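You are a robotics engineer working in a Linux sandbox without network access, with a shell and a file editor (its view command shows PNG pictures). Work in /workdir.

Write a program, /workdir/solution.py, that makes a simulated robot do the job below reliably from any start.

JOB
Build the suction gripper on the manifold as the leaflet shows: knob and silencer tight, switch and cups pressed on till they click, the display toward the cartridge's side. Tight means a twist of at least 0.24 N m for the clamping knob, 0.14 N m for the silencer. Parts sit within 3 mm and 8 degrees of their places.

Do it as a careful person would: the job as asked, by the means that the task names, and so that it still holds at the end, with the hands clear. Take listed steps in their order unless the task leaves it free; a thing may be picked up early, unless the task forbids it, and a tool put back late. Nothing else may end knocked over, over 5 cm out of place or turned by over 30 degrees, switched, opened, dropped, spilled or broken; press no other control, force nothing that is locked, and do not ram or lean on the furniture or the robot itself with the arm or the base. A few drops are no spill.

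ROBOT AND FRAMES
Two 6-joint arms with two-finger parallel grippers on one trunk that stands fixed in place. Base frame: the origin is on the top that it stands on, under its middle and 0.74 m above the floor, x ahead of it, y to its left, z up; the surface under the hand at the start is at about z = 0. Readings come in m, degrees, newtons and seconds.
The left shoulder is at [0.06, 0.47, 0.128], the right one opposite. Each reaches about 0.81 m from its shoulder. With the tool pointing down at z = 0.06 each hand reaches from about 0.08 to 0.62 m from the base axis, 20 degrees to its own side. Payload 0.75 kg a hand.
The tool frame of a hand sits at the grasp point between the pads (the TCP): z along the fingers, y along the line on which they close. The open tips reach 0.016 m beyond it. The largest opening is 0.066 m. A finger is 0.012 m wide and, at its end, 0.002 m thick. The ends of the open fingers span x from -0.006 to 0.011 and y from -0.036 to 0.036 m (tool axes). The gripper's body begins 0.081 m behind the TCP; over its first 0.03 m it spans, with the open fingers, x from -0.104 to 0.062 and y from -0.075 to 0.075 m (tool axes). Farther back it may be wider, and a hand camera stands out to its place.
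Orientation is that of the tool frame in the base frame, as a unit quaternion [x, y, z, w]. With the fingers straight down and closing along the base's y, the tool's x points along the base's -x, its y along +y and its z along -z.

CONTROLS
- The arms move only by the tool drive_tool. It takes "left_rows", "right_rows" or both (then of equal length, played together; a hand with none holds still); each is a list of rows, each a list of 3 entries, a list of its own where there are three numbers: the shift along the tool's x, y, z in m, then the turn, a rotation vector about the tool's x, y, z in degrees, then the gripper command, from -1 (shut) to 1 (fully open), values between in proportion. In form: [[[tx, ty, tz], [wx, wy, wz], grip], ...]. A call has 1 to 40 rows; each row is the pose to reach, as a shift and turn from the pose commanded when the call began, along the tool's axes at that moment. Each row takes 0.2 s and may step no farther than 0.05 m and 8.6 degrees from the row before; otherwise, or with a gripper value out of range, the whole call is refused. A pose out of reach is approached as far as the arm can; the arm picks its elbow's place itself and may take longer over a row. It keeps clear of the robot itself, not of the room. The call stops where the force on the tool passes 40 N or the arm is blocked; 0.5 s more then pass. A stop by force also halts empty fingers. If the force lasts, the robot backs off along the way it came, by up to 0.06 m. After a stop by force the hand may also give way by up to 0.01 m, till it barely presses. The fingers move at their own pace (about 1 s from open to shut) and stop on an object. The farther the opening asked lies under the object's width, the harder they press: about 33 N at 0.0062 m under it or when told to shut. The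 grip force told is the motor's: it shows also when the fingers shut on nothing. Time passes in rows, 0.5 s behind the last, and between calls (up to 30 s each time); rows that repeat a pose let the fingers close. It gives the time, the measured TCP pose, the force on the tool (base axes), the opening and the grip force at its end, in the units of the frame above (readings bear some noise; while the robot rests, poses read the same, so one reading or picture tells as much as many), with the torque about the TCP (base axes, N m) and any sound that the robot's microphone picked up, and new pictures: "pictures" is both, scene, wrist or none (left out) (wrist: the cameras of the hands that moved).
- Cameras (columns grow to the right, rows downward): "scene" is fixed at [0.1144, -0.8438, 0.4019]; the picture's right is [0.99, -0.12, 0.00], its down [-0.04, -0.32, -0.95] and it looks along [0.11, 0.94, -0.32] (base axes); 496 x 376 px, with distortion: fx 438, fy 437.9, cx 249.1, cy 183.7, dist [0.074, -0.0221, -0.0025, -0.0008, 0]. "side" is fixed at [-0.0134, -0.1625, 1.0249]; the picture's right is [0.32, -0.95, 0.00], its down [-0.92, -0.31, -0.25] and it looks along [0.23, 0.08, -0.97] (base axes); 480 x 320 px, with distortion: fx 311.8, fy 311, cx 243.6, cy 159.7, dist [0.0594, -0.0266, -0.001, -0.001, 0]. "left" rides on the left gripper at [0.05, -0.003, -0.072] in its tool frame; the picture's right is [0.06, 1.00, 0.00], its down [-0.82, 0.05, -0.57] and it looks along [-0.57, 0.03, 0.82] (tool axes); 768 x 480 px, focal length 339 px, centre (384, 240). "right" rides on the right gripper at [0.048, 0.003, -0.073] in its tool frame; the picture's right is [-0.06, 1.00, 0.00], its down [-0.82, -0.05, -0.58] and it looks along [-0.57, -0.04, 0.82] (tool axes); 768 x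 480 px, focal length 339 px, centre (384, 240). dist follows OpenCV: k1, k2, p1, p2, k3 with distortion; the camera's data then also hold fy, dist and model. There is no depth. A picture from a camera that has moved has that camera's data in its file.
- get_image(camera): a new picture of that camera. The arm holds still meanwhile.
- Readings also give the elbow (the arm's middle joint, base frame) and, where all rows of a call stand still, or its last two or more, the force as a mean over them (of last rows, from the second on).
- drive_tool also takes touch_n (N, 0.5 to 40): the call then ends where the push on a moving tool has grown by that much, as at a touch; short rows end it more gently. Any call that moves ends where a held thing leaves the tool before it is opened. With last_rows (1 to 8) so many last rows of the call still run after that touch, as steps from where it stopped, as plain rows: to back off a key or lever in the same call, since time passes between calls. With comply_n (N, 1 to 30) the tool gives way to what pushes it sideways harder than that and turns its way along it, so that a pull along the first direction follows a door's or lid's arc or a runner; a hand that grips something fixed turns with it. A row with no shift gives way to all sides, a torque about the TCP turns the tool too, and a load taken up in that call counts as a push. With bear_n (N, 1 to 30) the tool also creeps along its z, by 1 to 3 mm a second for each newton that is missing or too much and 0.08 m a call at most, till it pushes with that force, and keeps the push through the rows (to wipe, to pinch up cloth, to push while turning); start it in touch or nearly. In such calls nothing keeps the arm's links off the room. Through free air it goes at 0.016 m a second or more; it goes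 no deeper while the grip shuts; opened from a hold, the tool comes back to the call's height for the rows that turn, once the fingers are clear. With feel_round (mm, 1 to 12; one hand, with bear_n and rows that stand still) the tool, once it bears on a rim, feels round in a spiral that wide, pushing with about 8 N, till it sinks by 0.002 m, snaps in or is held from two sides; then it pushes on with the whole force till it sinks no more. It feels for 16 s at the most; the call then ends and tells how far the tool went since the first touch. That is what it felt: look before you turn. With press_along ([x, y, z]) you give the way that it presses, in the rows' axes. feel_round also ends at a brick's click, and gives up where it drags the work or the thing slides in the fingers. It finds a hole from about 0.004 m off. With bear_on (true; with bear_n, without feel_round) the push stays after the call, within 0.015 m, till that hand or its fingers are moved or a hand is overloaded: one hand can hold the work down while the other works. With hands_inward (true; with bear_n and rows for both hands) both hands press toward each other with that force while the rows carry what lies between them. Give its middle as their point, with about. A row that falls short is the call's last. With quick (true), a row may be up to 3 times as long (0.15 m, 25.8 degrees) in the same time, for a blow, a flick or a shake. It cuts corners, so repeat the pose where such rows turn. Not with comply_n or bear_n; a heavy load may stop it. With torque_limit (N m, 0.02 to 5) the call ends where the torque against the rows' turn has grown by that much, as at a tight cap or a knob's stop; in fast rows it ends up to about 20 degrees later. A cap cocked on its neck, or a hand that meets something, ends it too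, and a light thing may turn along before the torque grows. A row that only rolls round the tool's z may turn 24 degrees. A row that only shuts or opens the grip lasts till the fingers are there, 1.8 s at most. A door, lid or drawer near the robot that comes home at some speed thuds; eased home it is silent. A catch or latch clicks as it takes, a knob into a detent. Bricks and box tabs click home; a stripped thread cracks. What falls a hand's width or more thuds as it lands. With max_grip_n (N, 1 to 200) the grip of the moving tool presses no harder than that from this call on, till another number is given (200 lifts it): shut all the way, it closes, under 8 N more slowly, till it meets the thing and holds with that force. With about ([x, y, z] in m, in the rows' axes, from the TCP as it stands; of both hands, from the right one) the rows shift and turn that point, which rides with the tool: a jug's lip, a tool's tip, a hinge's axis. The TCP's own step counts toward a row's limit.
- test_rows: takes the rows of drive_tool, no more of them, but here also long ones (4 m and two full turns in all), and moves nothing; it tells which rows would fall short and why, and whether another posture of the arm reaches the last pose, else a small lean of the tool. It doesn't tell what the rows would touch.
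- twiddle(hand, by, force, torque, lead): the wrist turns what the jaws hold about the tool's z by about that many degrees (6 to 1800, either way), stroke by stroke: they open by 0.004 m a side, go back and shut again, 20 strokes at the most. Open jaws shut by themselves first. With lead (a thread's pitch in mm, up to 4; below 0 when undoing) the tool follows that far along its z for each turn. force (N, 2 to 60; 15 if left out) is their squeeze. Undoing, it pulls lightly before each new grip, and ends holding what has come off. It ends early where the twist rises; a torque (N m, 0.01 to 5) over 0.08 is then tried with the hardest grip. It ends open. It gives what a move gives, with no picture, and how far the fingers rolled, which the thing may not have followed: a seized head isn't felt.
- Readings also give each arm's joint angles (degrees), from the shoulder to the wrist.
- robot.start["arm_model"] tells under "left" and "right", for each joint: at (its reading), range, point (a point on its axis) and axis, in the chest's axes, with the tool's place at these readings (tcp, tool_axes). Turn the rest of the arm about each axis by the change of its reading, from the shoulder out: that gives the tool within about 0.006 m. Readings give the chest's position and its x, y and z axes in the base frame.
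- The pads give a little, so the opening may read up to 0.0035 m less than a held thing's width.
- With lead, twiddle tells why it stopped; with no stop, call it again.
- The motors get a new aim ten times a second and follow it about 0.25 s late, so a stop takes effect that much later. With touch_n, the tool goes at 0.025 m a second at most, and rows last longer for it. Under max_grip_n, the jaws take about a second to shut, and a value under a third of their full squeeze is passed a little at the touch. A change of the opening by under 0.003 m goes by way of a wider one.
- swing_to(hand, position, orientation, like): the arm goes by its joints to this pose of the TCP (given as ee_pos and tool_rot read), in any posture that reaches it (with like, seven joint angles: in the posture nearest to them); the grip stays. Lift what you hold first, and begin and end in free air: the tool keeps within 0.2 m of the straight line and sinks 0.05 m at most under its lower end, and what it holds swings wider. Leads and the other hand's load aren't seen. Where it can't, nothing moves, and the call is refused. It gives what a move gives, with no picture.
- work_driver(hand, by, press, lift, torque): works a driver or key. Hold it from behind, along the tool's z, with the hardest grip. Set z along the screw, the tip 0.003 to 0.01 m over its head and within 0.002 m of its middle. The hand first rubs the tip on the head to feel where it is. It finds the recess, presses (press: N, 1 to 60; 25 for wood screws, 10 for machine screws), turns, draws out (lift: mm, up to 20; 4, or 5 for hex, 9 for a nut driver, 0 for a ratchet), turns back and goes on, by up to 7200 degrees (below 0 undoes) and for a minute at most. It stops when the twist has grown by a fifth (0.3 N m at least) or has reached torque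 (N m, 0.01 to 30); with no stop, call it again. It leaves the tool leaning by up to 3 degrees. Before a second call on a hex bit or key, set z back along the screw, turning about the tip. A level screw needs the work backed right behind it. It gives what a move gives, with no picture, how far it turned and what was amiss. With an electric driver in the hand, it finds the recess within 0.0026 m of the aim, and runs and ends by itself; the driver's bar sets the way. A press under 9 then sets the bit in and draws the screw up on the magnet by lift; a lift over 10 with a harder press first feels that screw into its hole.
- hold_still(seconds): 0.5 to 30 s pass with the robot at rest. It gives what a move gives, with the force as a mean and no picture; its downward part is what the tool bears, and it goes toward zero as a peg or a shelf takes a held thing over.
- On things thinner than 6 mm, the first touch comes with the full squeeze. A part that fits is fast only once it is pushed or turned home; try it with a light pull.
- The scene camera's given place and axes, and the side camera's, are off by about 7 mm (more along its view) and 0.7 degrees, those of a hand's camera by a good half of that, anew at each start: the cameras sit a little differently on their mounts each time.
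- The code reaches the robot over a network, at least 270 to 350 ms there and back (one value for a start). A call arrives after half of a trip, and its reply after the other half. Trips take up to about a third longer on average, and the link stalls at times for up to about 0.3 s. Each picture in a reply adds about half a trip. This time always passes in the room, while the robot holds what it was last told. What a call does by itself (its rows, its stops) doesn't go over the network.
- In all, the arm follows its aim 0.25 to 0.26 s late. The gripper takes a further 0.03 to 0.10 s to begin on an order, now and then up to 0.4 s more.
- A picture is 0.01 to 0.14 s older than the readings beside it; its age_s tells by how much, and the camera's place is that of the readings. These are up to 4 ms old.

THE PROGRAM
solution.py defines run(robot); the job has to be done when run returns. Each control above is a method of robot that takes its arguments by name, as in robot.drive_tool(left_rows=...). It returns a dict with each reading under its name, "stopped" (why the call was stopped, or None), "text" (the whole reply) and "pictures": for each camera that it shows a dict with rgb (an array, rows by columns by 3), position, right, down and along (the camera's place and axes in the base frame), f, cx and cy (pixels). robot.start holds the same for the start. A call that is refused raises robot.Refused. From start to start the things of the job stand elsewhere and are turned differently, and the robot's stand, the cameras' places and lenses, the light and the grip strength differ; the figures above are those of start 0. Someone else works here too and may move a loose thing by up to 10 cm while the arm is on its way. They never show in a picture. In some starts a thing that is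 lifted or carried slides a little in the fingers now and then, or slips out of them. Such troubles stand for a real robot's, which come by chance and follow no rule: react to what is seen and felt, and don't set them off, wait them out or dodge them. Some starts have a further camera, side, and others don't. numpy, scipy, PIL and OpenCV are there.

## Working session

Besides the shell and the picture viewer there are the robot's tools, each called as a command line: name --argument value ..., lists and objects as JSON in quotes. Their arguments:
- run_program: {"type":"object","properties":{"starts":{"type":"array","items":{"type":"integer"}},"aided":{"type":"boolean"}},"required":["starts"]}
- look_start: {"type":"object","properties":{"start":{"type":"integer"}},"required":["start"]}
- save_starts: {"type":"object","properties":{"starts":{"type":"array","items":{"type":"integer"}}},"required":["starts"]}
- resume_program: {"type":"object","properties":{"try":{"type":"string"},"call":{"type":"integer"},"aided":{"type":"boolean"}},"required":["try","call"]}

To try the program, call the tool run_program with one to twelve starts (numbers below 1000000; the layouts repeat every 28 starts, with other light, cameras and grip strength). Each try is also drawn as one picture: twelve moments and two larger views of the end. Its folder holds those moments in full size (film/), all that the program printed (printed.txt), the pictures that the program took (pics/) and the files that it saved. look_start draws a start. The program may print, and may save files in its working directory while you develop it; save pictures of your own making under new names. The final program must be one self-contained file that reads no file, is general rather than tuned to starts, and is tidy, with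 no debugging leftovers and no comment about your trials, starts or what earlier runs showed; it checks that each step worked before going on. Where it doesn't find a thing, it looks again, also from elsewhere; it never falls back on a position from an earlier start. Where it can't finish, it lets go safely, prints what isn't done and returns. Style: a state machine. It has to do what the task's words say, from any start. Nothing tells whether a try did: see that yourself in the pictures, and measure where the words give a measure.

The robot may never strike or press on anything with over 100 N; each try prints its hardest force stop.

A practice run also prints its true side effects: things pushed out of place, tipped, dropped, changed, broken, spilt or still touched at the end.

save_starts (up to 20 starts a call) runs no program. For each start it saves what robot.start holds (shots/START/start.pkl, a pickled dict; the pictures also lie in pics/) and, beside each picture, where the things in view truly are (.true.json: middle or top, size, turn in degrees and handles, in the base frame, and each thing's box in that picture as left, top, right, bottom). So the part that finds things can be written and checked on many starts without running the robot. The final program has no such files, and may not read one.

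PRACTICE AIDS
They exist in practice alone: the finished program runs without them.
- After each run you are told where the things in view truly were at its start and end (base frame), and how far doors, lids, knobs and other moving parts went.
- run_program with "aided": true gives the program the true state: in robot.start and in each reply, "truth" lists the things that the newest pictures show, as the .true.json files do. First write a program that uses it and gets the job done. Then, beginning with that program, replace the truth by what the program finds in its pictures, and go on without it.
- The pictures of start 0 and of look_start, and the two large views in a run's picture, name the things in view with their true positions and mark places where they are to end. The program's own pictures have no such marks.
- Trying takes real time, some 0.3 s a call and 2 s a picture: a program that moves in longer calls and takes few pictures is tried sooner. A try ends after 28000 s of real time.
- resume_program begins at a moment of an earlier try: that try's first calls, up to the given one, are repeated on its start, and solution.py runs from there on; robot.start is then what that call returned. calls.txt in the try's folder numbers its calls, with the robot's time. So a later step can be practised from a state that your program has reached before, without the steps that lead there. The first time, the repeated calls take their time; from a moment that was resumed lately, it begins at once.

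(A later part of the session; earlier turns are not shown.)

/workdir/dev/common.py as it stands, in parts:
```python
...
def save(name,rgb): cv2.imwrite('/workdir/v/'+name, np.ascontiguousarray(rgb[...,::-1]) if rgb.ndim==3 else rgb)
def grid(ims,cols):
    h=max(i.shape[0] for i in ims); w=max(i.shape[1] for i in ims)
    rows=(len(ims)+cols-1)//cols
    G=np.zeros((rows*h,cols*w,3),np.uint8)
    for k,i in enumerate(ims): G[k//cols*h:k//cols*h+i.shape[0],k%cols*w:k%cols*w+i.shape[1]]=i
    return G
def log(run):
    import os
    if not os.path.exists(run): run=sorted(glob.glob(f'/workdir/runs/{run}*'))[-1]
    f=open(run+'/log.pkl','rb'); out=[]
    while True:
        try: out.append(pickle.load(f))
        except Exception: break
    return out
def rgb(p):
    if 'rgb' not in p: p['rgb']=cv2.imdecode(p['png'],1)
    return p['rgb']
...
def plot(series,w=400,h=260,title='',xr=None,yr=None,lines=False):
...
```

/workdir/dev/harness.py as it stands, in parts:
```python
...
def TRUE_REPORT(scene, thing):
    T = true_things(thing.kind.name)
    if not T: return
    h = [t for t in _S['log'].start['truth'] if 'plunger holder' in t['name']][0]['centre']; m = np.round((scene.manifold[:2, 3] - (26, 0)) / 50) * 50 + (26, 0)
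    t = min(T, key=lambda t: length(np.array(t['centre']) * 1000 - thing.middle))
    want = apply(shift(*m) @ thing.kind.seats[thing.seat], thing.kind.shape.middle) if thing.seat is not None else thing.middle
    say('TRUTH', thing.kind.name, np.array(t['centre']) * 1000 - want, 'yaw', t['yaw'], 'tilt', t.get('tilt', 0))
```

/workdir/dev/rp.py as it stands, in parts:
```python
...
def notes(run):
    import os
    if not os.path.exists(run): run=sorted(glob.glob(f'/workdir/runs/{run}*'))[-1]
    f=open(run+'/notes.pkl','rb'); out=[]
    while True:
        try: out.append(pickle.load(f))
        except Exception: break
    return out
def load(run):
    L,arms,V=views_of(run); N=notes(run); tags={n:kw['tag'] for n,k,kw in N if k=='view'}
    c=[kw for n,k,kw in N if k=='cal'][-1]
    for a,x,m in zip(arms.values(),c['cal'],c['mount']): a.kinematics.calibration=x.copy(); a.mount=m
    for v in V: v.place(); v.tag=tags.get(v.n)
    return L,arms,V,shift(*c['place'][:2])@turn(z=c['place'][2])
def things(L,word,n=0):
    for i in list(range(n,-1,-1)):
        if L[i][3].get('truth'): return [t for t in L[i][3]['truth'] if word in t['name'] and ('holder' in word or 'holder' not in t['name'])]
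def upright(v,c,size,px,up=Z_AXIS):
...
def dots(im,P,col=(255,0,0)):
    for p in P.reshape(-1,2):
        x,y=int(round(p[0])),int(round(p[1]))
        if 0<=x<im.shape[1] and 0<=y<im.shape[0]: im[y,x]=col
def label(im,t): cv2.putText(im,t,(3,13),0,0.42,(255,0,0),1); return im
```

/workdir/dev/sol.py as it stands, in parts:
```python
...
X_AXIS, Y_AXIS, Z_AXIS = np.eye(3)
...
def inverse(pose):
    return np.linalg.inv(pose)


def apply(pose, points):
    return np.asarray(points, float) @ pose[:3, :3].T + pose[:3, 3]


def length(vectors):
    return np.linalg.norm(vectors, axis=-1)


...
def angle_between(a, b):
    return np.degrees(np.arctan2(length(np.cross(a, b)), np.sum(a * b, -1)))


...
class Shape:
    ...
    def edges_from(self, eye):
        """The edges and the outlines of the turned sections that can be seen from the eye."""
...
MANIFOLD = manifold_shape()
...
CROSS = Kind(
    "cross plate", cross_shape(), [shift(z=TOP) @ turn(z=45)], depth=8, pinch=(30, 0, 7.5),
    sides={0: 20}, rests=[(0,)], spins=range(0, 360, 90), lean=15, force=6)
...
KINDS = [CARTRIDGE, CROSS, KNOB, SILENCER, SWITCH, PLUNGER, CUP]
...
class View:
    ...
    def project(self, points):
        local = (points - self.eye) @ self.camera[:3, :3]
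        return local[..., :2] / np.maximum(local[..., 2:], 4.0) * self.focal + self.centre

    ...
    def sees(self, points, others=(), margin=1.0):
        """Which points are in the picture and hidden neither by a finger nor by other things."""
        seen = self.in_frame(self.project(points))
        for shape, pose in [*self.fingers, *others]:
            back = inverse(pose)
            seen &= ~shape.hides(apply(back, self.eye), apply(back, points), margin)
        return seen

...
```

```bash
cd /workdir && grep -E "PLAN|gripped|aligned|entered|wiggled|slid|down |pressed|eased|seen|screwed|>>|TRUTH|SETBACK" runs/009_start18/dbg.txt | grep -v STATE | sed 's/  */ /g; s/\[ /[/g' | cut -c1-330 | sed -n '1,125p'; tail -1 runs/009_start18/dbg.txt
```

```text
[70 145s] PLAN knob left seat None cost 7.05 [0. 48. 0.04 0. ] from [454. 150. 14.] to [146. 0. 0.]
[74 159s] SETBACK the knob is not where it was
[77 164s] PLAN cartridge left seat 0 cost 3.24 [-67.5 31. 1.32 1.92] from [339. 352. 15.] to [401.88 144.99 39.3 ]
[85 181s] gripped 20.5 22.0
[97 200s] aligned [-0.11 -0.1 52.22 0.84 -0.05 0.44] F [-0.4 0.1 0.6] open 20.5
[98 202s] entered [-0.45 -0.56 46.41 1.4 -0.08 0.55] F [-4.4 5.2 -0.5] open 20.5
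[99 203s] slid [-0.56 -0.34 33.53 1.53 -0.05 0.47] F [-3.1 4.1 -2.1] open 20.5
[100 204s] slid [-0.85 -0.29 22.66 1.31 -0.03 0.44] F [-3.5 3.7 -2.2] open 20.5
[101 206s] slid [-0.95 -0.31 10.98 1. -0.01 0.26] F [-5.8 4.7 -1.1] open 20.5
[102 207s] slid [-0.76 -0.36 0.96 0.82 0.14 -0. ] F [-6.6 7.2 0. ] open 20.5
[103 208s] seen [-0.08 -0.12 2.29 1.17 -0.03 -0.11] F [-6.1 6.6 -0.5] open 20.5
[104 210s] pressed [-0.4 -0.02 1.5 1.17 0.08 -0.11] F [-9.4 8.9 1. ] open 20.5
[105 211s] pressed [-0.5 -0.12 1.49 1.17 0.08 -0.11] F [-11.8 9.4 3.5] open 20.5
[106 212s] pressed [-0.39 -0.22 1.49 1.17 -0.03 -0.11] F [-14. 10.3 3.3] open 20.5
[107 214s] eased [-0.36 0.14 1.48 1.31 -0.16 -0.21] F [-5.1 6.8 3.9] open 20.5
[108 215s] seen [-0.3 -0.13 2.03 1.34 -0.02 -0.2 ] F [-6.1 6.4 2.1] open 20.5
[112 222s] TRUTH cartridge [4. 0. -0.3] yaw -90.0 tilt 11
[112 222s] PLAN cross plate left seat 0 cost 1.83 [7.5 51. 0.52 1.31] from [382. 402. 6.] to [383.88 145.11 58. ]
[124 243s] gripped 19.6 20.0
[131 256s] aligned [0.26 -0.04 9.96 -0.03 0.52 -0.36] F [-2.5 2.9 -1.3] open 19.6
[132 258s] entered [0.06 0.08 2.43 -0.01 1.38 -0.35] F [-2.8 3. -2.6] open 19.6
[133 259s] down [0.38 0.01 1.48 -0.05 1.49 -0.35] F [-5.7 6.1 1. ] open 19.6
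[134 260s] seen [0.82 0.11 1.11 -0.43 1.62 -1.17] F [-5.3 5.8 1.2] open 19.6
[135 262s] pressed [0.79 0.1 1.17 -0.47 1.73 -1.17] F [-5.9 6. 4.4] open 19.6
[136 263s] pressed [0.79 0.01 1.06 -0.48 1.73 -1.02] F [-6.2 5.8 4.3] open 19.6
[137 264s] pressed [0.72 0.07 1.05 -0.48 1.73 -1.02] F [-2.7 2.4 5. ] open 19.6
[138 265s] eased [0.86 0.08 1.05 -0.48 1.73 -1.02] F [-5.1 4.9 -0.6] open 19.6
[139 266s] seen [0.41 0.06 1.06 -0.37 1.19 -0.65] F [-4.6 5.1 0.7] open 19.6
[143 273s] TRUTH cross plate [4. 0. 0.35] yaw 44.0 tilt 0
[143 273s] PLAN knob left seat 0 cost 0.25 [0. 48. 0.25 0. ] from [475. 226. 14.] to [383.88 145.11 70. ]
[153 291s] gripped 35.0 36.0
[160 304s] aligned [0.11 -0.07 10.83 0.22 -1.18 -0.13] F [-3. 2.4 0.2] open 35.0
[161 306s] entered [-0.07 -0.18 3.82 0.35 -0.26 -0.19] F [-5.2 4.7 6.4] open 35.2
[162 309s] wiggled [-0.13 -0.23 3.8 0.12 0.02 -0.1 ] F [-5.1 5.8 7. ] open 35.2
[163 312s] wiggled [-0.11 -0.32 3.78 0.07 0.12 -0.1 ] F [-4.6 4.9 6.8] open 35.2
[164 313s] seen [0.81 0.44 3.26 1. -2.18 0.06] F [-6.4 4.4 5.6] open 35.2
[165 373s] >> twiddle fingers rolled: 720.0 | strokes: 7
[165 373s] screwed [-2.46 -1.9 -1.28 -8.99 -9.47 -117.01] F [-1.5 1.4 -1.2] open 54.1
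[166 424s] >> twiddle fingers rolled: 720.0 | strokes: 5
[166 424s] screwed [-2.6 -2.95 -2.63 -9.08 -9.18 -114.56] F [-0.9 0.2 -2.1] open 52.1
[167 448s] >> twiddle fingers rolled: 33.0 | strokes: 3 | stopped: the twist at the wrist rose to the torque asked for
[167 448s] screwed [-3.84 1.49 -0.53 2.48 0.94 20.37] F [1.4 -0.8 -0.3] open 52.2
[171 454s] TRUTH knob [4. 0. 0.] yaw -30.0 tilt 0
[171 454s] PLAN silencer left seat 0 cost 0.01 [0. 48. 0. 0.01] from [126. 227. 33.] to [383.52 92.11 50. ]
[180 470s] gripped 23.6 25.0
[193 490s] aligned [-1.44 -0.7 10.29 -0.11 0.38 0.29] F [-0.1 -0.8 1.3] open 23.6
[194 491s] entered [-1.24 0.39 6.83 -0.28 0.93 0.3 ] F [-8.1 8.7 5.8] open 23.6
[195 494s] wiggled [-1.48 0.27 6.79 -0.35 1.28 0.19] F [-7. 8.6 9.1] open 23.6
[196 497s] wiggled [-1.29 0.2 6.68 -0.45 1.22 0.28] F [-5.3 5.3 9.1] open 23.6
[197 498s] seen [-0.16 0.4 6.43 -0.35 -0.21 0.3 ] F [-5.3 5.1 8.5] open 23.6
[198 576s] >> twiddle fingers rolled: 634.0 | strokes: 5
[198 576s] screwed [-1.42 -0.48 8.03 -4.64 -1.43 -137.68] F [2.1 -1.8 1.5] open 65.9
[199 636s] >> twiddle fingers rolled: 720.0 | strokes: 5
[199 636s] screwed [-2.33 -0.8 4.8 -4.88 -1.28 -140. ] F [3.1 -4.1 0.1] open 57.8
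[200 674s] >> twiddle fingers rolled: 130.0 | strokes: 2 | stopped: the grip shut on nothing
[200 674s] screwed [18.38 7.67 5.15 -4.16 -1.64 -161.47] F [3.1 -1.4 0.7] open 0.0
[204 681s] TRUTH silencer [4. 0. 0.] yaw -131.0 tilt 0
[204 681s] PLAN switch left seat 0 cost 5.37 [15. 53. 0.8 4.57] from [403. 249. 22.] to [384.24 198.11 49. ]
[214 699s] gripped 23.0 24.0
[225 717s] aligned [-0.06 -0.34 11.99 0.49 0.39 0.09] F [-2.9 3.4 -0.6] open 23.0
[226 719s] >> drive_tool heard: snap
[226 719s] entered [-0.14 0.33 3.24 1.29 1.08 0.21] F [-4.9 5.1 4.8] open 23.0
[227 720s] down [-0.22 0.33 3.24 1.29 1.19 0.2 ] F [-7.4 6.1 10.1] open 23.0
[228 721s] seen [-0.27 -0.14 0.35 0.01 0.87 0.28] F [-7.7 6.9 10.8] open 23.0
[229 723s] pressed [-0.17 0.13 0.32 0.24 0.87 0.31] F [-4.9 6.4 13.1] open 23.0
[230 724s] pressed [-0.16 0.02 0.31 0.24 0.87 0.31] F [-6.3 7.4 19.2] open 23.0
[231 725s] pressed [-0.16 0.12 0.3 0.24 0.86 0.31] F [-3.8 3.2 26.2] open 23.0
[232 727s] eased [-0.11 0.1 0.19 0.35 0.76 0.32] F [-3.9 4.6 14. ] open 23.0
[233 728s] seen [0.14 -0.38 -0.56 -0.11 1.18 0.46] F [-5.2 2.7 14. ] open 23.0
[237 734s] TRUTH switch [4. 0. 0.6] yaw -90.0 tilt 0
[237 734s] PLAN plunger left seat 0 cost 0.05 [7.5 50. 0.02 0.03] from [461. 14. 25.] to [432.29 192.87 59. ]
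[250 755s] gripped 11.2 14.0
[263 775s] aligned [-0.99 0.3 13.37 -0.22 0.48 -0.09] F [1.8 -0.6 1.1] open 11.2
[264 776s] entered [0.71 -0.58 5.58 -0.2 1.31 0.06] F [-4.4 3. -0.7] open 11.2
[265 778s] down [0.96 -0.59 2.33 -0.29 1.64 0.06] F [-1.3 0.8 0.8] open 11.2
[266 779s] seen [1.91 -0.4 2.48 0.24 0.56 0.07] F [-1.8 2.1 0.9] open 11.2
[267 780s] pressed [1.85 -0.3 0.25 0.31 0.8 -0.18] F [-2.4 1.5 0.7] open 11.2
[268 781s] pressed [1.67 -0.16 -0.86 0.32 0.8 -0.17] F [-0.9 1.7 0.5] open 11.2
[269 783s] pressed [1.66 -0.26 -1.15 0.28 0.91 -0.03] F [-2.7 2. 4. ] open 11.2
[270 784s] eased [1.78 -0.25 0.13 0.39 0.95 -0.03] F [-0.4 -0.4 0. ] open 11.2
[271 785s] seen [1.73 -0.04 -0.53 0.34 1.41 -0.18] F [0.8 0.1 1.2] open 11.2
[275 792s] TRUTH plunger [3.92 -1.08 -1.5 ] yaw 0.0 tilt 0
[275 792s] PLAN plunger left seat 1 cost 0.15 [7.5 50. 0.02 0.13] from [259. -65. 25.] to [431.64 96.7 59. ]
[285 810s] gripped 11.2 14.0
[298 830s] aligned [-2.2 1.01 13.14 0.89 -0.15 -0.14] F [-2. 3.2 0.3] open 11.2
[299 831s] entered [-0.04 -0.94 8.59 0.66 -0.18 -0.15] F [-2.5 1. 1.3] open 11.2
[300 834s] wiggled [0.69 -0.23 6.12 1.1 -0.01 -0.13] F [-1.9 2.7 -1.1] open 11.2
[301 836s] down [0.59 -0.18 1.47 1.28 0.36 -0.11] F [-3.4 4.8 -0.9] open 11.2
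[302 837s] seen [0.52 -0.41 1.5 1.06 0.01 -0.11] F [-2.9 4.6 -1.2] open 11.2
[303 838s] pressed [0.82 -0.75 1.41 1.06 0.01 -0.11] F [0.1 1.2 0.4] open 11.2
[304 840s] pressed [0.47 -0.33 -1.12 1.14 0.25 -0.1 ] F [0.2 1.1 -0.1] open 11.2
[305 841s] pressed [0.48 -0.33 -1.32 1.14 0.25 -0.1 ] F [1.7 -0.6 1.4] open 11.2
[306 842s] eased [0.47 -0.34 -1.42 1.13 0.25 0.03] F [-0.8 2.1 -0.5] open 11.2
[307 843s] seen [0.62 -0.43 -1.56 1.16 0.01 0.03] F [-1.3 3.1 -1.9] open 11.2
[311 850s] TRUTH plunger [2.92 -0.92 -1.5 ] yaw -75.0 tilt 0
[311 850s] PLAN plunger left seat 2 cost 0.34 [7.5 50. 0.32 0.03] from [332. 43. 25.] to [336.13 193.52 59. ]
[321 867s] gripped 15.6 14.0
[329 882s] aligned [-0.29 0.29 13.16 -0.89 -1.53 0.07] F [1.1 0. 1.3] open 15.6
[330 883s] entered [1.06 -0.47 9.85 -0.66 -0.94 0.09] F [-3.7 2.9 7.9] open 15.6
[331 886s] wiggled [4.78 -1.1 9.24 -0.7 -1.43 -0.18] F [0.7 -1.8 5.5] open 15.6
[332 889s] wiggled [5.33 -1.29 8.95 -0.66 -1.53 -0.29] F [2.1 -2.6 3.8] open 15.6
[333 890s] down [5.33 -1.71 8.54 -0.65 -1.53 -0.44] F [-1. 0.2 10.9] open 15.6
[334 892s] seen [5.84 -1.6 9.49 0.24 -4.62 -0.59] F [-0.7 0.5 10.8] open 15.6
[335 893s] pressed [6.28 -1.98 9.16 0.21 -4.26 -0.58] F [0.8 -1.6 11.5] open 15.6
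[336 894s] pressed [6.64 -2.16 8.97 0.15 -4.41 -0.68] F [0.9 -3.5 12.7] open 15.6
[337 896s] pressed [6.72 -2.37 8.67 0.15 -4.41 -0.47] F [1.9 -3.5 13.4] open 15.6
[338 897s] eased [6.27 -2.27 8.55 0.21 -4.26 -0.58] F [0.3 -1.5 7.8] open 15.6
[339 898s] seen [7.27 -0.48 8. 3.9 -5.69 -0.42] F [0.1 -1.6 7.6] open 15.6
[343 905s] TRUTH plunger [7.08 -11.08 3.5 ] yaw 63.0 tilt 35
[343 905s] PLAN plunger right seat 3 cost 0.61 [22.5 54. 0.15 0.46] from [397. -102. 25.] to [335.47 97.36 59. ]
[357 929s] gripped 11.2 14.0
[377 958s] aligned [1.78 0.24 19.16 0.38 -1.36 -0.21] F [0.3 0.3 0.9] open 11.2
[378 959s] entered [0.99 0.07 2.36 -0.04 -0.08 -0.09] F [-0.1 0.1 1.2] open 11.2
[379 960s] down [0.79 -0.23 -1.61 -0.26 0.26 -0.18] F [-0.9 -1.8 4.8] open 11.2
[380 961s] seen [2.12 0.1 -1.32 -0.28 -2.31 -0.16] F [0.1 -1.1 6.3] open 11.2
[381 963s] pressed [2.19 0.16 -1.44 -0.21 -2.11 -0.18] F [-2.1 -4.2 5.8] open 11.2
[382 964s] pressed [2.86 0.07 -1.61 -0.39 -2.27 -0.21] F [1. 2.5 12.1] open 11.2
[383 965s] pressed [2.89 0.17 -1.61 -0.28 -2.31 -0.17] F [2.9 6. 13.1] open 11.2
[384 967s] eased [2.84 0.18 -1.54 -0.16 -2.36 -0.25] F [0.2 -0.9 5.4] open 11.2
[385 968s] seen [2.63 0.24 -2.3 0.12 -1.2 -0.16] F [1.6 2.5 8. ] open 11.2
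[389 975s] TRUTH plunger [4.08 0.08 -1.5 ] yaw -15.0 tilt 0
[389 975s] PLAN cup left seat 0 cost 0.05 [7.5 50. 0.02 0.03] from [127. -116. 13.] to [432.29 192.87 99. ]
[404 1004s] gripped 30.2 34.0
[413 1020s] aligned [-0.05 0.04 10.92 0.15 0.89 -0.1 ] F [4.2 -3.5 -1.1] open 30.2
[414 1022s] entered [1.11 -0.35 8.38 0.21 1.14 -0.23] F [-5.4 3. 6.6] open 30.2
[532 1216s] real 1279.8 cpu 36.05
```

```bash
cd /workdir && grep -E "gripped|aligned|entered|wiggled|slid|down |pressed|eased|seen|screwed|>>|TRUTH|SETBACK" runs/009_start18/dbg.txt | grep -v STATE | sed 's/  */ /g; s/\[ /[/g' | cut -c1-200 | awk -F'[[ ]' '$2>414' | head -42; echo; awk -F'[[ ]' '$2>=360 && $2<=377' runs/009_start18/dbg.txt | sed 's/  */ /g'; cd dev; cat >> rp.py <<'EOF'
def sheet(run,ns,size=None,px=380,cols=4,name='a.png'):
    "pictures of calls ns with the noted fits drawn in"
    L,arms,V,M=load(run); N=notes(run); ims=[]; SH={k.name:k.shape for k in KINDS}; SH['manifold']=MANIFOLD
    for v in V:
        if v.n not in ns: continue
        T=[t for n,k,kw in N if n==v.n and k=='view' for t in kw.get('things',[])]
        x0,y0,w,h=size or (0,0,768,480); z=px/w; im=cv2.resize(v.rgb[y0:y0+h,x0:x0+w],None,fx=z,fy=z,interpolation=cv2.INTER_CUBIC if z>1 else cv2.INTER_AREA)
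        for (nm,pose),col in zip(T,[(255,0,0),(0,255,255)]*20):
            e=SH[nm].edges_from(apply(inverse(pose),v.eye)); P=apply(pose,e[:,:3]); P=(v.project(P[v.sees(P)])-(x0,y0)+.5)*z-.5
            for d in ((0,0),(1,0),(0,1),(1,1)): dots(im,P+d-.5,col)
        ims.append(label(im,str(v.n)))
    if name: save(name,grid(ims,cols))
    return ims
EOF
python3 -c "
from rp import *
sheet('009_start18',[86,89,90,91,92,93,108,127,128,129,130,139,157,164,184,197,218,233,254,271,319,320,322,325,328,334],(164,0,440,300),380)"
```

```text
[415 1025s] >> drive_tool heard: snap
[415 1025s] wiggled [1.97 -1.01 2.82 0.5 1.45 -0.43] F [0.3 0.3 -0.2] open 30.2
[416 1026s] down [1.59 -1.26 2.31 0.37 1.53 -0.43] F [0.1 -0.1 2.8] open 30.2
[417 1027s] seen [2.49 -0.4 2.32 0.63 1.49 -0.44] F [0.1 0.2 4. ] open 30.2
[418 1028s] pressed [2.51 -0.42 2.3 0.69 1.74 -0.44] F [-3. 1.9 9.9] open 30.2
[419 1030s] pressed [2.98 -0.56 2.21 0.6 1.6 -0.44] F [-1. 1. 15.4] open 30.2
[420 1031s] pressed [2.79 -0.49 2.2 0.69 1.74 -0.44] F [-0.7 0.2 19.2] open 30.2
[421 1032s] eased [2.87 -0.44 2.1 0.69 1.74 -0.44] F [0.7 -0.1 6.2] open 30.2
[422 1033s] seen [1.4 -0.93 1.7 0.7 1.87 -0.44] F [-0.6 0.1 6.7] open 30.2
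[426 1040s] TRUTH cup [4.92 -1.08 0.35] yaw -91.0 tilt 0
[434 1055s] gripped 29.8 34.0
[441 1068s] aligned [0.05 0.32 11.98 0.08 -0.39 0.11] F [0.2 -0.3 1.2] open 29.8
[442 1069s] entered [-0.17 -0.5 3.81 0.35 0.4 0.16] F [-3.9 4. 1.3] open 29.8
[443 1071s] >> drive_tool heard: snap
[443 1071s] down [1.14 -0.47 3.01 0.37 0.28 0.27] F [-4.7 5.5 3.9] open 29.8
[444 1072s] seen [0.3 -0.43 3. 0.22 0.69 0.28] F [-3.8 5.3 3.5] open 29.8
[445 1073s] pressed [0.57 -0.45 2.99 0.33 0.72 0.29] F [-4.9 5. 9.1] open 29.8
[446 1074s] pressed [0.74 -0.55 2.88 0.28 0.94 0.17] F [-2.6 3.3 15.3] open 29.8
[447 1076s] pressed [2.04 -0.72 3.01 0.25 0.58 0.28] F [-0.6 1.2 19. ] open 29.8
[448 1077s] eased [2.17 -0.72 3.01 0.19 0.8 0.28] F [-2.6 1.9 4.7] open 29.8
[449 1078s] seen [2.97 -0.76 2.57 -0.19 -2.48 0.29] F [-1.5 2.2 5.1] open 29.8
[453 1086s] TRUTH cup [3.92 -0.92 0.35] yaw 45.0 tilt 0
[464 1104s] gripped 30.0 34.0
[477 1123s] aligned [-0.99 0.51 12.1 0.02 0.22 0.22] F [1.4 0.2 0.9] open 30.0
[478 1124s] entered [-1.11 0.46 2.86 0.08 1.59 0.24] F [-1.3 2.2 0.8] open 30.0
[479 1126s] down [-0.97 0.35 0.01 0.02 2.06 0.24] F [-2.4 2.1 0.1] open 30.0
[480 1127s] seen [-0.26 1.8 0.28 0.35 2.01 0.24] F [-1.9 2.4 0. ] open 30.0
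[481 1128s] pressed [-0.17 1.18 -3.25 0.19 2.43 0.24] F [-0.9 1.5 0.6] open 30.0
[482 1129s] pressed [-1.16 1.18 -6.21 0.21 3.04 -0.12] F [0.4 0. 2.5] open 30.0
[483 1131s] pressed [-2.74 1.14 -9.67 0.26 3.55 -0.11] F [-0.1 -0.2 1.4] open 30.0
[484 1132s] eased [-0.17 1.43 -7.73 0.28 3.19 -0.12] F [0.6 0.3 -1.8] open 30.0
[485 1133s] seen [-0.83 1.78 -7.46 0.49 3.06 -0.13] F [0.7 0.5 -2.3] open 30.0
[489 1140s] TRUTH cup [15.08 -2.08 -28.65] yaw 147.0 tilt 0
[489 1140s] SETBACK the cup is not where it was
[501 1161s] gripped 31.0 34.0
[512 1180s] aligned [0.29 0.17 12.37 0.02 0.12 -0.04] F [2.5 6. -0.4] open 31.0
[513 1182s] entered [0.88 0.15 8.16 0.05 0.25 -0. ] F [1.1 4.2 12.8] open 31.0
[514 1185s] >> drive_tool heard: snap
[514 1185s] wiggled [1.97 0.01 2.6 -0.1 0.43 -0.18] F [-3.2 -6.1 2.6] open 31.0
[515 1186s] down [1.99 0.1 2.5 -0.05 0.53 -0.19] F [0.1 1.4 8.7] open 31.0
[516 1187s] seen [0.18 0.14 3.04 -0.03 2.12 -0.19] F [0.7 1.2 9.2] open 31.0
[517 1189s] pressed [-0.2 0.04 2.89 -0.29 2.08 -0.16] F [-2.9 -2.7 10.5] open 31.0

[360 936s] STATE align plunger
[361 937s] held 0.54 82 [ 0.82 0.24 -1.12 0.37 0.15 -0.18] open 11.2
[361 937s] base 0.78 68 [ 0.47 -0.41 -0.43 0.24 -0.21 0.22]
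[362 939s] steer [-0.45 0.51 -3.22] [-1. -0.93 1. ]
[363 940s] steer [0.2 1.51 1.68] [0.88 0.81 1. ]
[364 941s] steer [-0.07 -2.05 -4.01] [ 0.88 0.81 -1. ]
[365 942s] steer [1.18 3.03 6.36] [-1. 0.81 1. ]
[366 944s] steer [-1.42 -2.19 -3.3 ] [-1. 0.81 -1. ]
[367 945s] steer [0.18 1.79 5.48] [-1. 0.81 1. ]
[368 946s] steer [-1.8 -1.89 -4.64] [-1. -0.87 -1. ]
[370 948s] held 0.67 84 [-0.42 -0.23 0.22 -0.27 -0.83 0.13] open 11.2
[370 948s] base 0.73 40 [ 0.68 -0.5 -0.42 0.16 0.03 -0.06]
[370 948s] steer [ 0.09 1.51 -1.9 ] [ 1. -0.87 1. ]
[371 950s] steer [-0.2 -1.51 -6.39] [ 1. 1. -1.]
[372 951s] steer [-0.83 -0.68 -0.36] [-1. 1. 1.]
[373 952s] steer [0.44 2.11 3.32] [ 0.79 -0.66 1. ]
[374 954s] steer [-0.22 -2.13 -3.76] [ 1. -0.66 -1. ]
[375 955s] steer [0.54 0.97 3.77] [-1. -0.66 1. ]
[376 956s] steer [-0.18 -0.23 -1.83] [-1. -1. -1.]
[377 958s] aligned [ 1.78 0.24 19.16 0.38 -1.36 -0.21] F [0.3 0.3 0.9] open 11.2
[377 958s] STATE insert plunger
```

View /workdir/v/a.png

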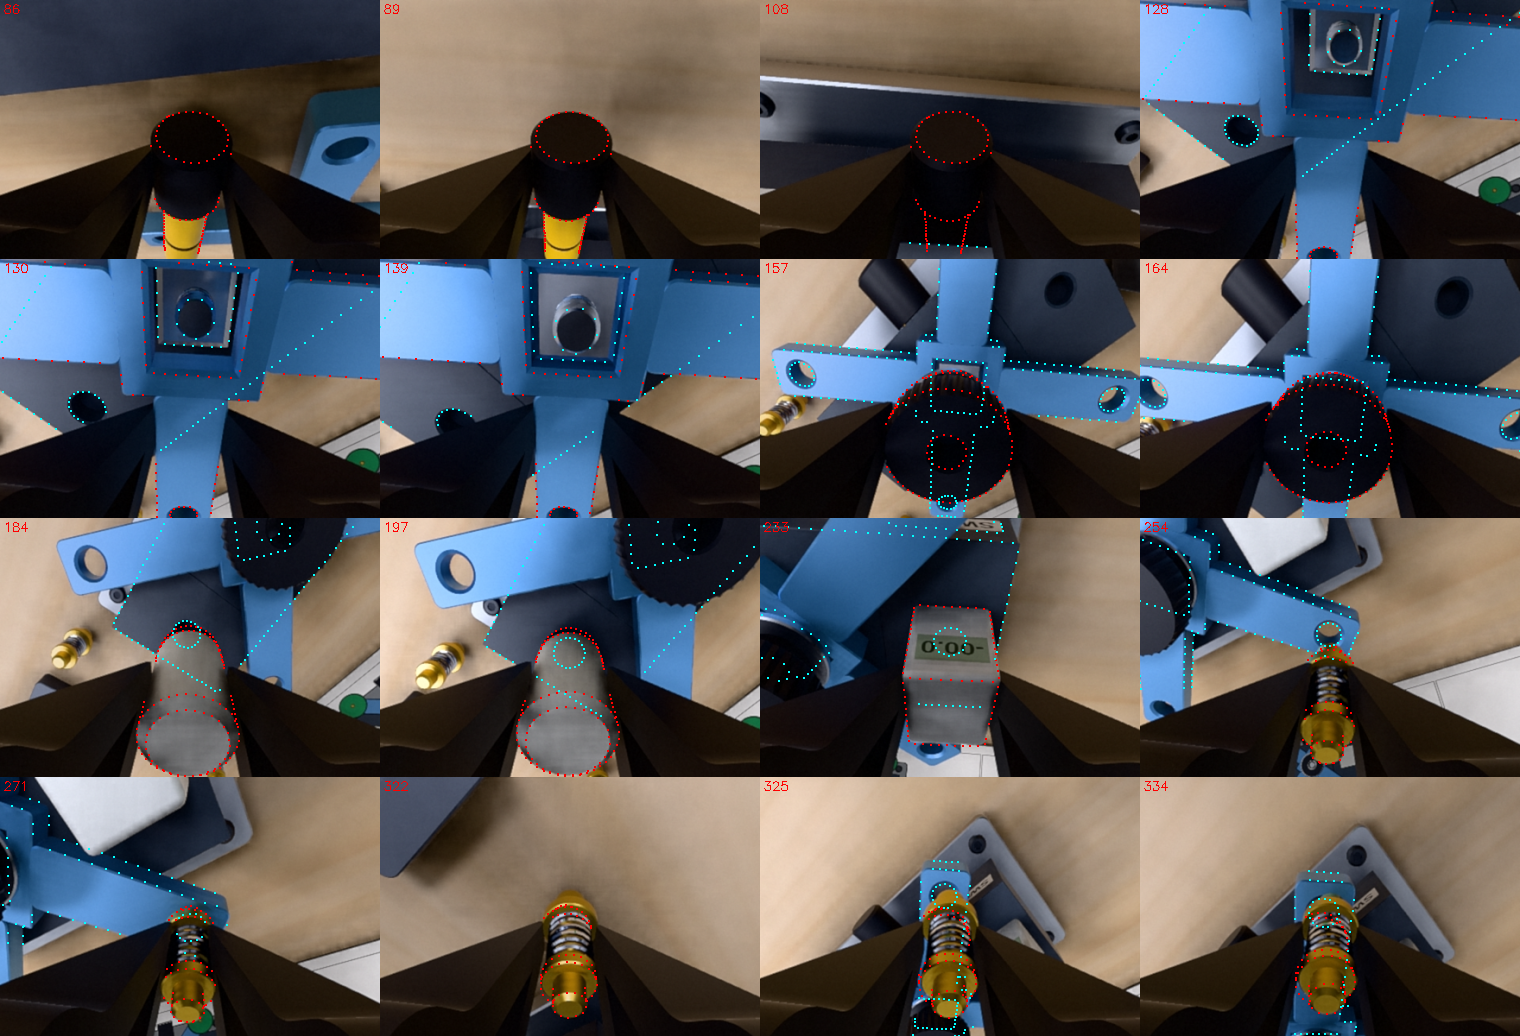

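```bash
cd /workdir/dev; cat > t7.py <<'EOF'
from rp import *
import sys
R=[]
for run in sorted(glob.glob('/workdir/runs/'+sys.argv[1]+'*')):
    st={int(l[1:l.index(' ')]) for l in open(run+'/dbg.txt') if ' steer ' in l}
    D={n:kw for n,k,kw in notes(run) if k=='drive'}
    for n in D:
        if n in st and n-1 in st and n-1 in D:
            a,b=D[n-1],D[n]; R.append((b['command']-a['command'],b['joints']-a['joints'],a['pull'],b['joints']))
R=np.array(R); ims=[]
for j in range(3):
    dc,dq,p=R[:,0,j],R[:,1,j],R[:,2,j]; same=p*np.sign(dc)>.95; opp=p*np.sign(dc)<-.7; st=R[:,3,2]<45
    ims.append(plot([(dc[m],dq[m]) for m in (same,opp,~same&~opp)],500,360,title=f'j{j} dq vs dcmd: red same dir, green reversal'))
for j in (1,2,4): ims.append(plot([(R[m,0,2],R[m,1,j]) for m in (st&(R[:,0,1]==0),~st&(R[:,0,1]==0))],500,360,title=f'dq{j} vs dcmd2; red: arm near straight'))
save('a.png',grid(ims,3))
EOF
python3 t7.py 009; grep -v STATE ../runs/009_start12/dbg.txt | sed 's/  */ /g; s/\[ /[/g' | cut -c1-260 | grep -v steer | tail -42
```

```text
[104 211s] sight 0.81 92 [0.57 -0.5 -0.26 0.23 0.12 -0. ]
[111 220s] gripped 11.3 14.0
[112 221s] held 0.67 59 [-0.6 0.61 0.17 -0.28 -1.9 -0.01] open 11.3
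[115 228s] held 0.66 55 [-0.28 -0.31 -0.09 0.81 -1.09 0.04] open 11.3
[118 233s] let go [-3.06 0.53 -2.13 0.03 1.05 0. ] F [-0.8 0.6 0.7] open 28.1
[121 238s] TRUTH plunger [-4.08 6.03 0.5 ] yaw -106.0 tilt 0
[121 238s] sight 0.73 92 [-1.2 2.65 -0.34 0.04 0.16 -0. ]
[121 238s] PLAN cartridge left seat 0 cost 9.69 [-75. 29. 4.78 4.91] from [386. 273. 10.] to [398.92 -4.34 39.3 ]
[124 250s] sight 0.9 101 [3.46 -3.86 -0.44 0.31 -0.14 -17.63]
[127 255s] sight 0.89 91 [-0.04 -0.25 0.5 -0.38 0.01 0.11]
[135 266s] gripped 20.3 22.0
[136 267s] held 0.81 82 [-1.76 -0.04 0.48 0.22 0.36 0.78] open 20.3
[139 275s] held 0.89 82 [-0.09 -0.01 0.09 -0.02 -0.27 -0.09] open 20.3
[139 275s] base 0.78 67 [-0.32 0.15 0.11 -0.19 -0.24 0.3 ]
[142 279s] held 0.88 82 [0.02 0.01 -0.04 -0.01 0.04 -0.02] open 20.3
[142 279s] base 0.79 63 [-0.37 -0.14 0.03 -0.2 -0.19 0.32]
[147 286s] aligned [0.12 -0.02 52.86 0.49 -0.05 -0.14] F [0.8 0.2 -3. ] open 20.3
[148 288s] entered [-0.6 -0.22 46.08 1.12 -0.39 0.3 ] F [-5.8 8.8 1.2] open 20.3
[149 289s] slid [-3.36 -1.49 46.09 1.82 0.07 0.27] F [-10.1 12. 1.3] open 20.3
[150 290s] held 0.85 85 [-0.02 0.12 -0.09 -0.32 -2.42 -1.33] open 20.3
[150 290s] base 0.76 60 [-0.34 -0.2 0.08 -0.15 -0.2 0.28]
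[150 290s] seen [-0.67 0.11 46.25 3.24 -2.33 0.27] F [-10. 11.7 0.5] open 20.3
[151 292s] pressed [-1.1 -0.06 46.17 3.35 -2.22 0.28] F [-11.8 12.3 1.2] open 20.3
[152 293s] pressed [-1.61 -0.62 46.07 3.26 -2.23 0.04] F [-13.1 13.1 1.8] open 20.7
[153 294s] pressed [3.16 2.27 22.71 1.74 -4.01 0.14] F [-3.5 3.7 -2.6] open 20.3
[154 296s] eased [2.99 2.85 23.26 2.52 -3.87 0.34] F [1. 0. 3.] open 20.3
[155 297s] held 0.68 82 [0.25 -0.09 0.08 0.29 3.22 0.96] open 20.3
[155 297s] base 0.67 57 [-0.63 -0.06 0.13 -0.18 -0.17 0.26]
[155 297s] seen [-0.88 1.53 23.53 1.44 -0.46 0.25] F [0.6 0.9 2.3] open 20.3
[156 299s] let go [-1.89 2.65 26.76 1.94 0.23 0.07] F [-2.9 6.3 0.7] open 36.3
[159 304s] TRUTH cartridge [-21. 0. -1.3] yaw 73.0 tilt 98
[159 304s] sight 0.25 71 [-3. 3.58 -1.12 -0.3 5.27 4.4 ]
[159 304s] SETBACK the cartridge is not where it was
[162 309s] PLAN cartridge right seat None cost 55.21 [90. 72. 43.71 0.01] from [335. 0. 38.] to [141.03 -180.85 8.02]
[165 320s] sight 0.38 48 [4.97 3.05 0.22 1.24 -0.24 13.37]
[165 320s] SETBACK the cartridge is not where it was
[168 325s] PLAN cartridge right seat None cost 55.21 [90. 72. 43.71 0.01] from [335. 0. 38.] to [141.03 -180.85 8.02]
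[170 331s] sight 0.41 47 [5.17 3.84 -0.08 0.27 -0.14 13.23]
[173 336s] sight 0.44 40 [2.63 1.3 0.37 0.33 -0.06 2.82]
[174 338s] >> drive_tool stops so far: 1, the hardest at 46 N | stopped in row 2 (right hand): the force on the tool passed its limit at 46 N (the readings are from after the stop); the commanded pose is now the measured one
[174 338s] SETBACK the right arm stopped short
[174 338s] real 369.58 cpu 20.09
```

View /workdir/v/a.png

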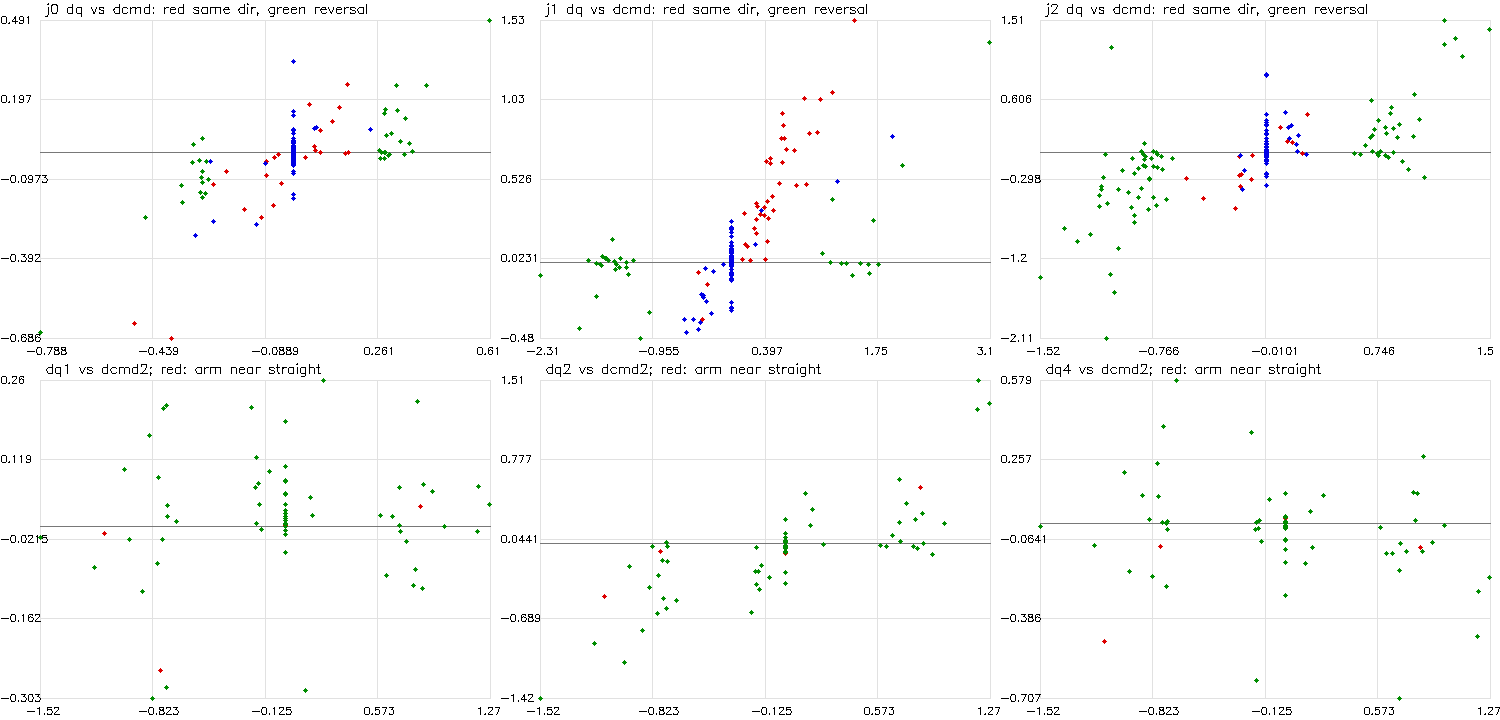

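```bash
cd /workdir/dev; cat > t8.py <<'EOF'
from rp import *
import sys
K={k.name:k for k in KINDS}
for run in sorted(glob.glob('/workdir/runs/'+sys.argv[1]+'*')):
    L=log(run); last=None
    for n,k,kw in notes(run):
        if k=='view' and kw['tag']=='held':
            nm,pose=kw['things'][0]; c=apply(pose,K[nm].shape.middle); T=things(L,nm,n)
            t=min(T,key=lambda t:length(np.array(t['centre'])*1000-c))
            if last is None or nm!=last[0] or n-last[1]>14: print(f'\n{nm:9}',end='')
            last=nm,n; print(f" {n}:{angle_between(pose[:3,2],Z_AXIS):.0f}/{t.get('tilt',0)}",'(%d,%d,%d)'%tuple((c-np.array(t['centre'])*1000).round()),end='')
EOF
python3 t8.py 009; echo; awk -F'[[ ]' '$2>=312 && $2<=322' ../runs/009_start18/dbg.txt | sed 's/  */ /g'; grep -B2 SETBACK ../runs/009_start12/dbg.txt | head -4;  python3 -c "
from rp import *
save('a.png',grid(sheet('009_start8',[134,139],name=None,px=500)+sheet('009_start12',[72,73,74,159],name=None,px=500)+sheet('009_start18',[72,73,74,204,318,319],name=None,px=500),3))"
```

```text
plunger   85:8/0 (6,-4,-3) 88:2/9 (2,2,-3)
plunger   112:2/1 (3,-5,-2) 115:2/2 (3,-5,-1)
cartridge 136:86/101 (3,-4,0) 139:90/101 (2,-3,0) 142:90/102 (2,-4,-1) 150:93/100 (1,-4,0) 155:91/100 (2,-3,0)
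cartridge 86:97/14 (8,-5,-1) 89:90/12 (4,-4,1) 94:90/12 (4,-5,0) 103:89/11 (4,-5,0) 108:90/11 (4,-5,0)
cross plate 125:0/0 (8,-4,-1) 128:0/0 (3,-5,0) 130:0/0 (4,-5,-1) 134:1/1 (4,-5,0) 139:1/1 (4,-5,0)
knob      154:3/0 (4,-7,-3) 157:2/2 (5,-6,-3) 159:1/4 (5,-5,-3) 164:2/0 (5,-6,-2)
silencer  181:0/1 (4,-3,2) 184:0/0 (3,-5,1) 186:0/0 (4,-5,1) 197:0/0 (3,-5,1)
switch    215:2/1 (4,-6,-2) 219:2/3 (5,-4,0) 222:0/1 (6,-5,0) 228:1/0 (6,-5,0) 233:1/0 (6,-5,-1)
plunger   251:1/1 (2,-7,0) 254:1/0 (6,-6,-1) 256:1/1 (6,-5,0) 266:1/2 (6,-6,0) 271:1/2 (6,-6,-1)
plunger   286:1/0 (1,-5,1) 289:0/1 (5,-5,-1) 291:0/1 (5,-5,-1) 302:1/2 (5,-6,-1) 307:1/2 (5,-6,-1)
plunger   322:5/0 (6,-1,-1) 325:3/6 (7,-8,-1) 327:3/9 (7,-9,0) 334:5/7 (7,-9,-1) 339:7/12 (7,-9,-1)
plunger   358:3/1 (5,-3,-2) 361:1/2 (5,-3,0) 370:1/2 (6,-3,0) 380:2/1 (5,-3,-1) 385:1/0 (5,-3,0)
cup       405:0/0 (-1,-2,5) 408:0/1 (5,-5,0) 410:0/1 (5,-5,1) 417:1/3 (5,-5,1) 422:2/3 (5,-5,1) 435:1/0 (0,-4,2) 438:3/1 (4,-5,0) 440:1/1 (4,-5,1) 444:1/2 (4,-5,1) 449:3/4 (4,-5,-1)
cup       465:0/0 (5,-4,1) 468:1/0 (4,-4,1) 470:0/1 (4,-4,1) 480:2/3 (5,-4,1) 485:3/4 (5,-4,1)
cup       502:0/0 (1,-4,2) 505:3/1 (4,-5,1) 507:0/1 (3,-5,1) 516:2/4 (4,-4,1) 521:1/2 (4,-5,1)
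knob      78:8/0 (1,1,-2) 81:8/8 (3,2,-2)
cup       98:1/0 (1,1,1) 101:3/1 (1,0,1)
cup       121:0/0 (2,0,1) 124:5/1 (3,1,1)
[313 856s] sight 0.53 91 [ 3.55 -2.43 -2.08 0.06 -0.22 -0. ]
[313 856s] STATE grasp plunger
[314 858s] steer [ 0.38 0.27 -0.56] [-1. 1. 1.]
[316 860s] sight 0.47 95 [ 1.71 1.3 -0.44 0.25 -0.15 0. ]
[316 860s] steer [ 2.08 1.36 -3.61] [-0.82 1. 1. ]
[317 862s] steer [-0.57 0.59 -0.53] [-1. 1. -0.91]
[318 863s] steer [-0.99 -0.14 0.91] [-1. 1. 1.]
[319 864s] steer [ 0.25 -1.91 2.38] [ 1. -0.72 1. ]
[320 866s] steer [0.13 0.15 1.21] [ 1. -0.72 -1. ]
[321 867s] gripped 15.6 14.0
[322 868s] held 0.6 76 [ 0.29 -0.5 -1.14 1.81 -4.37 -0.12] open 15.6
[322 868s] STATE carry plunger
[95 190s] TRUTH plunger [-2.15 -4.8   0.5 ] yaw -136.0 tilt 0
[95 190s] sight 0.39 92 [ 0.33 -1.65 -0.13 -0.01  0.01  0.  ]
[95 190s] SETBACK the plunger is not where it was
--
```

View /workdir/v/a.png

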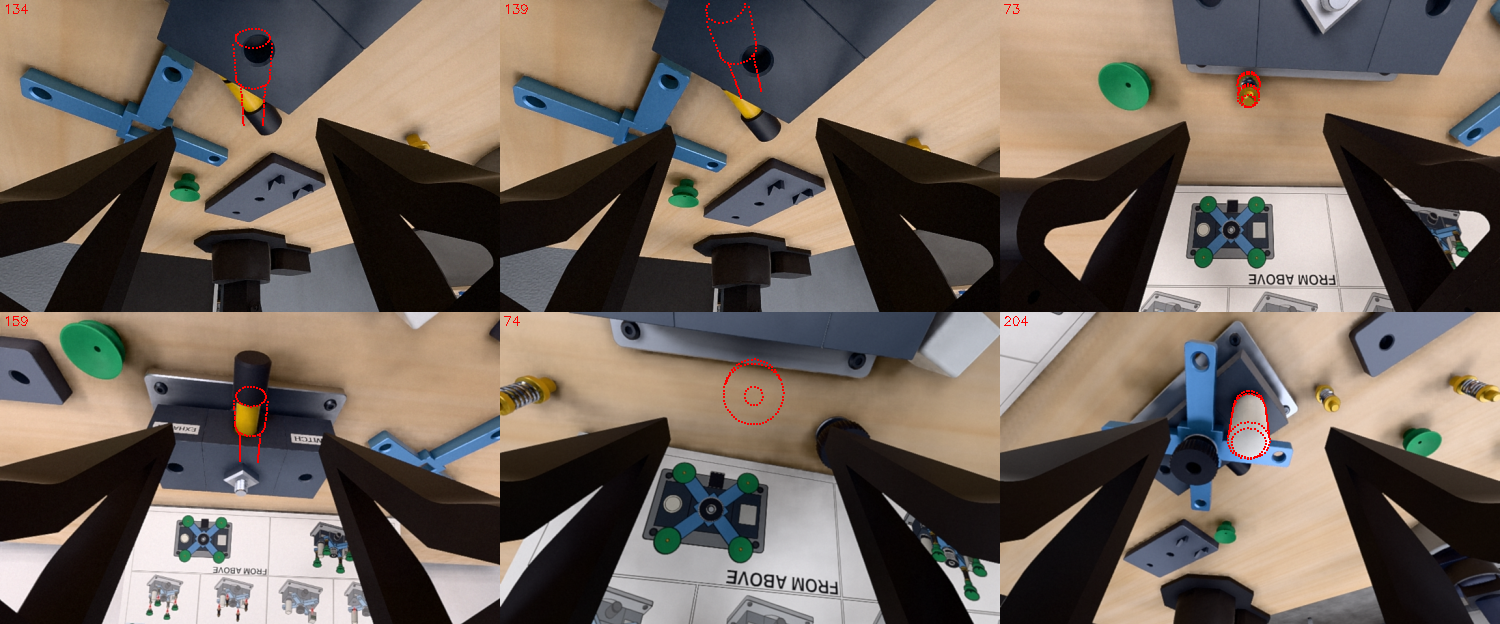

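```bash
cd /workdir/dev; cat > t9.py <<'EOF'
from rp import *
K={k.name:k for k in KINDS}; ims=[]
for run,ns in (('009_start18',(313,316,325,254,154,157,184,408,143,275)),('009_start12',(85,95)),('009_start8',(78,124,75))):
    L,arms,V,M=load(run); V={v.n:v for v in V}
    for n,k,kw in notes(run):
        if k=='view' and n in ns and kw['tag']!='base':
            nm,pose=kw['things'][0]; v=V[n]; sh=K[nm].shape; c=apply(pose,sh.middle); size=2.0*sh.radius if nm!='cross plate' else 70
            if n==275: pose=M@CROSS.seats[0]; sh=CROSS.shape; size=70
            im,pr=upright(v,c,size,300); im=(255*(im/255)**.6).astype(np.uint8); P=apply(pose,sh.edges_from(apply(inverse(pose),v.eye))[:,:3])
            for d in ((0,0),(1,0),(0,1)): dots(im,pr(P[v.sees(P)])+d)
            ims.append(label(im,str(n)))
save('a.png',grid(ims,5))
EOF
python3 t9.py
```

```text
(no output)
```

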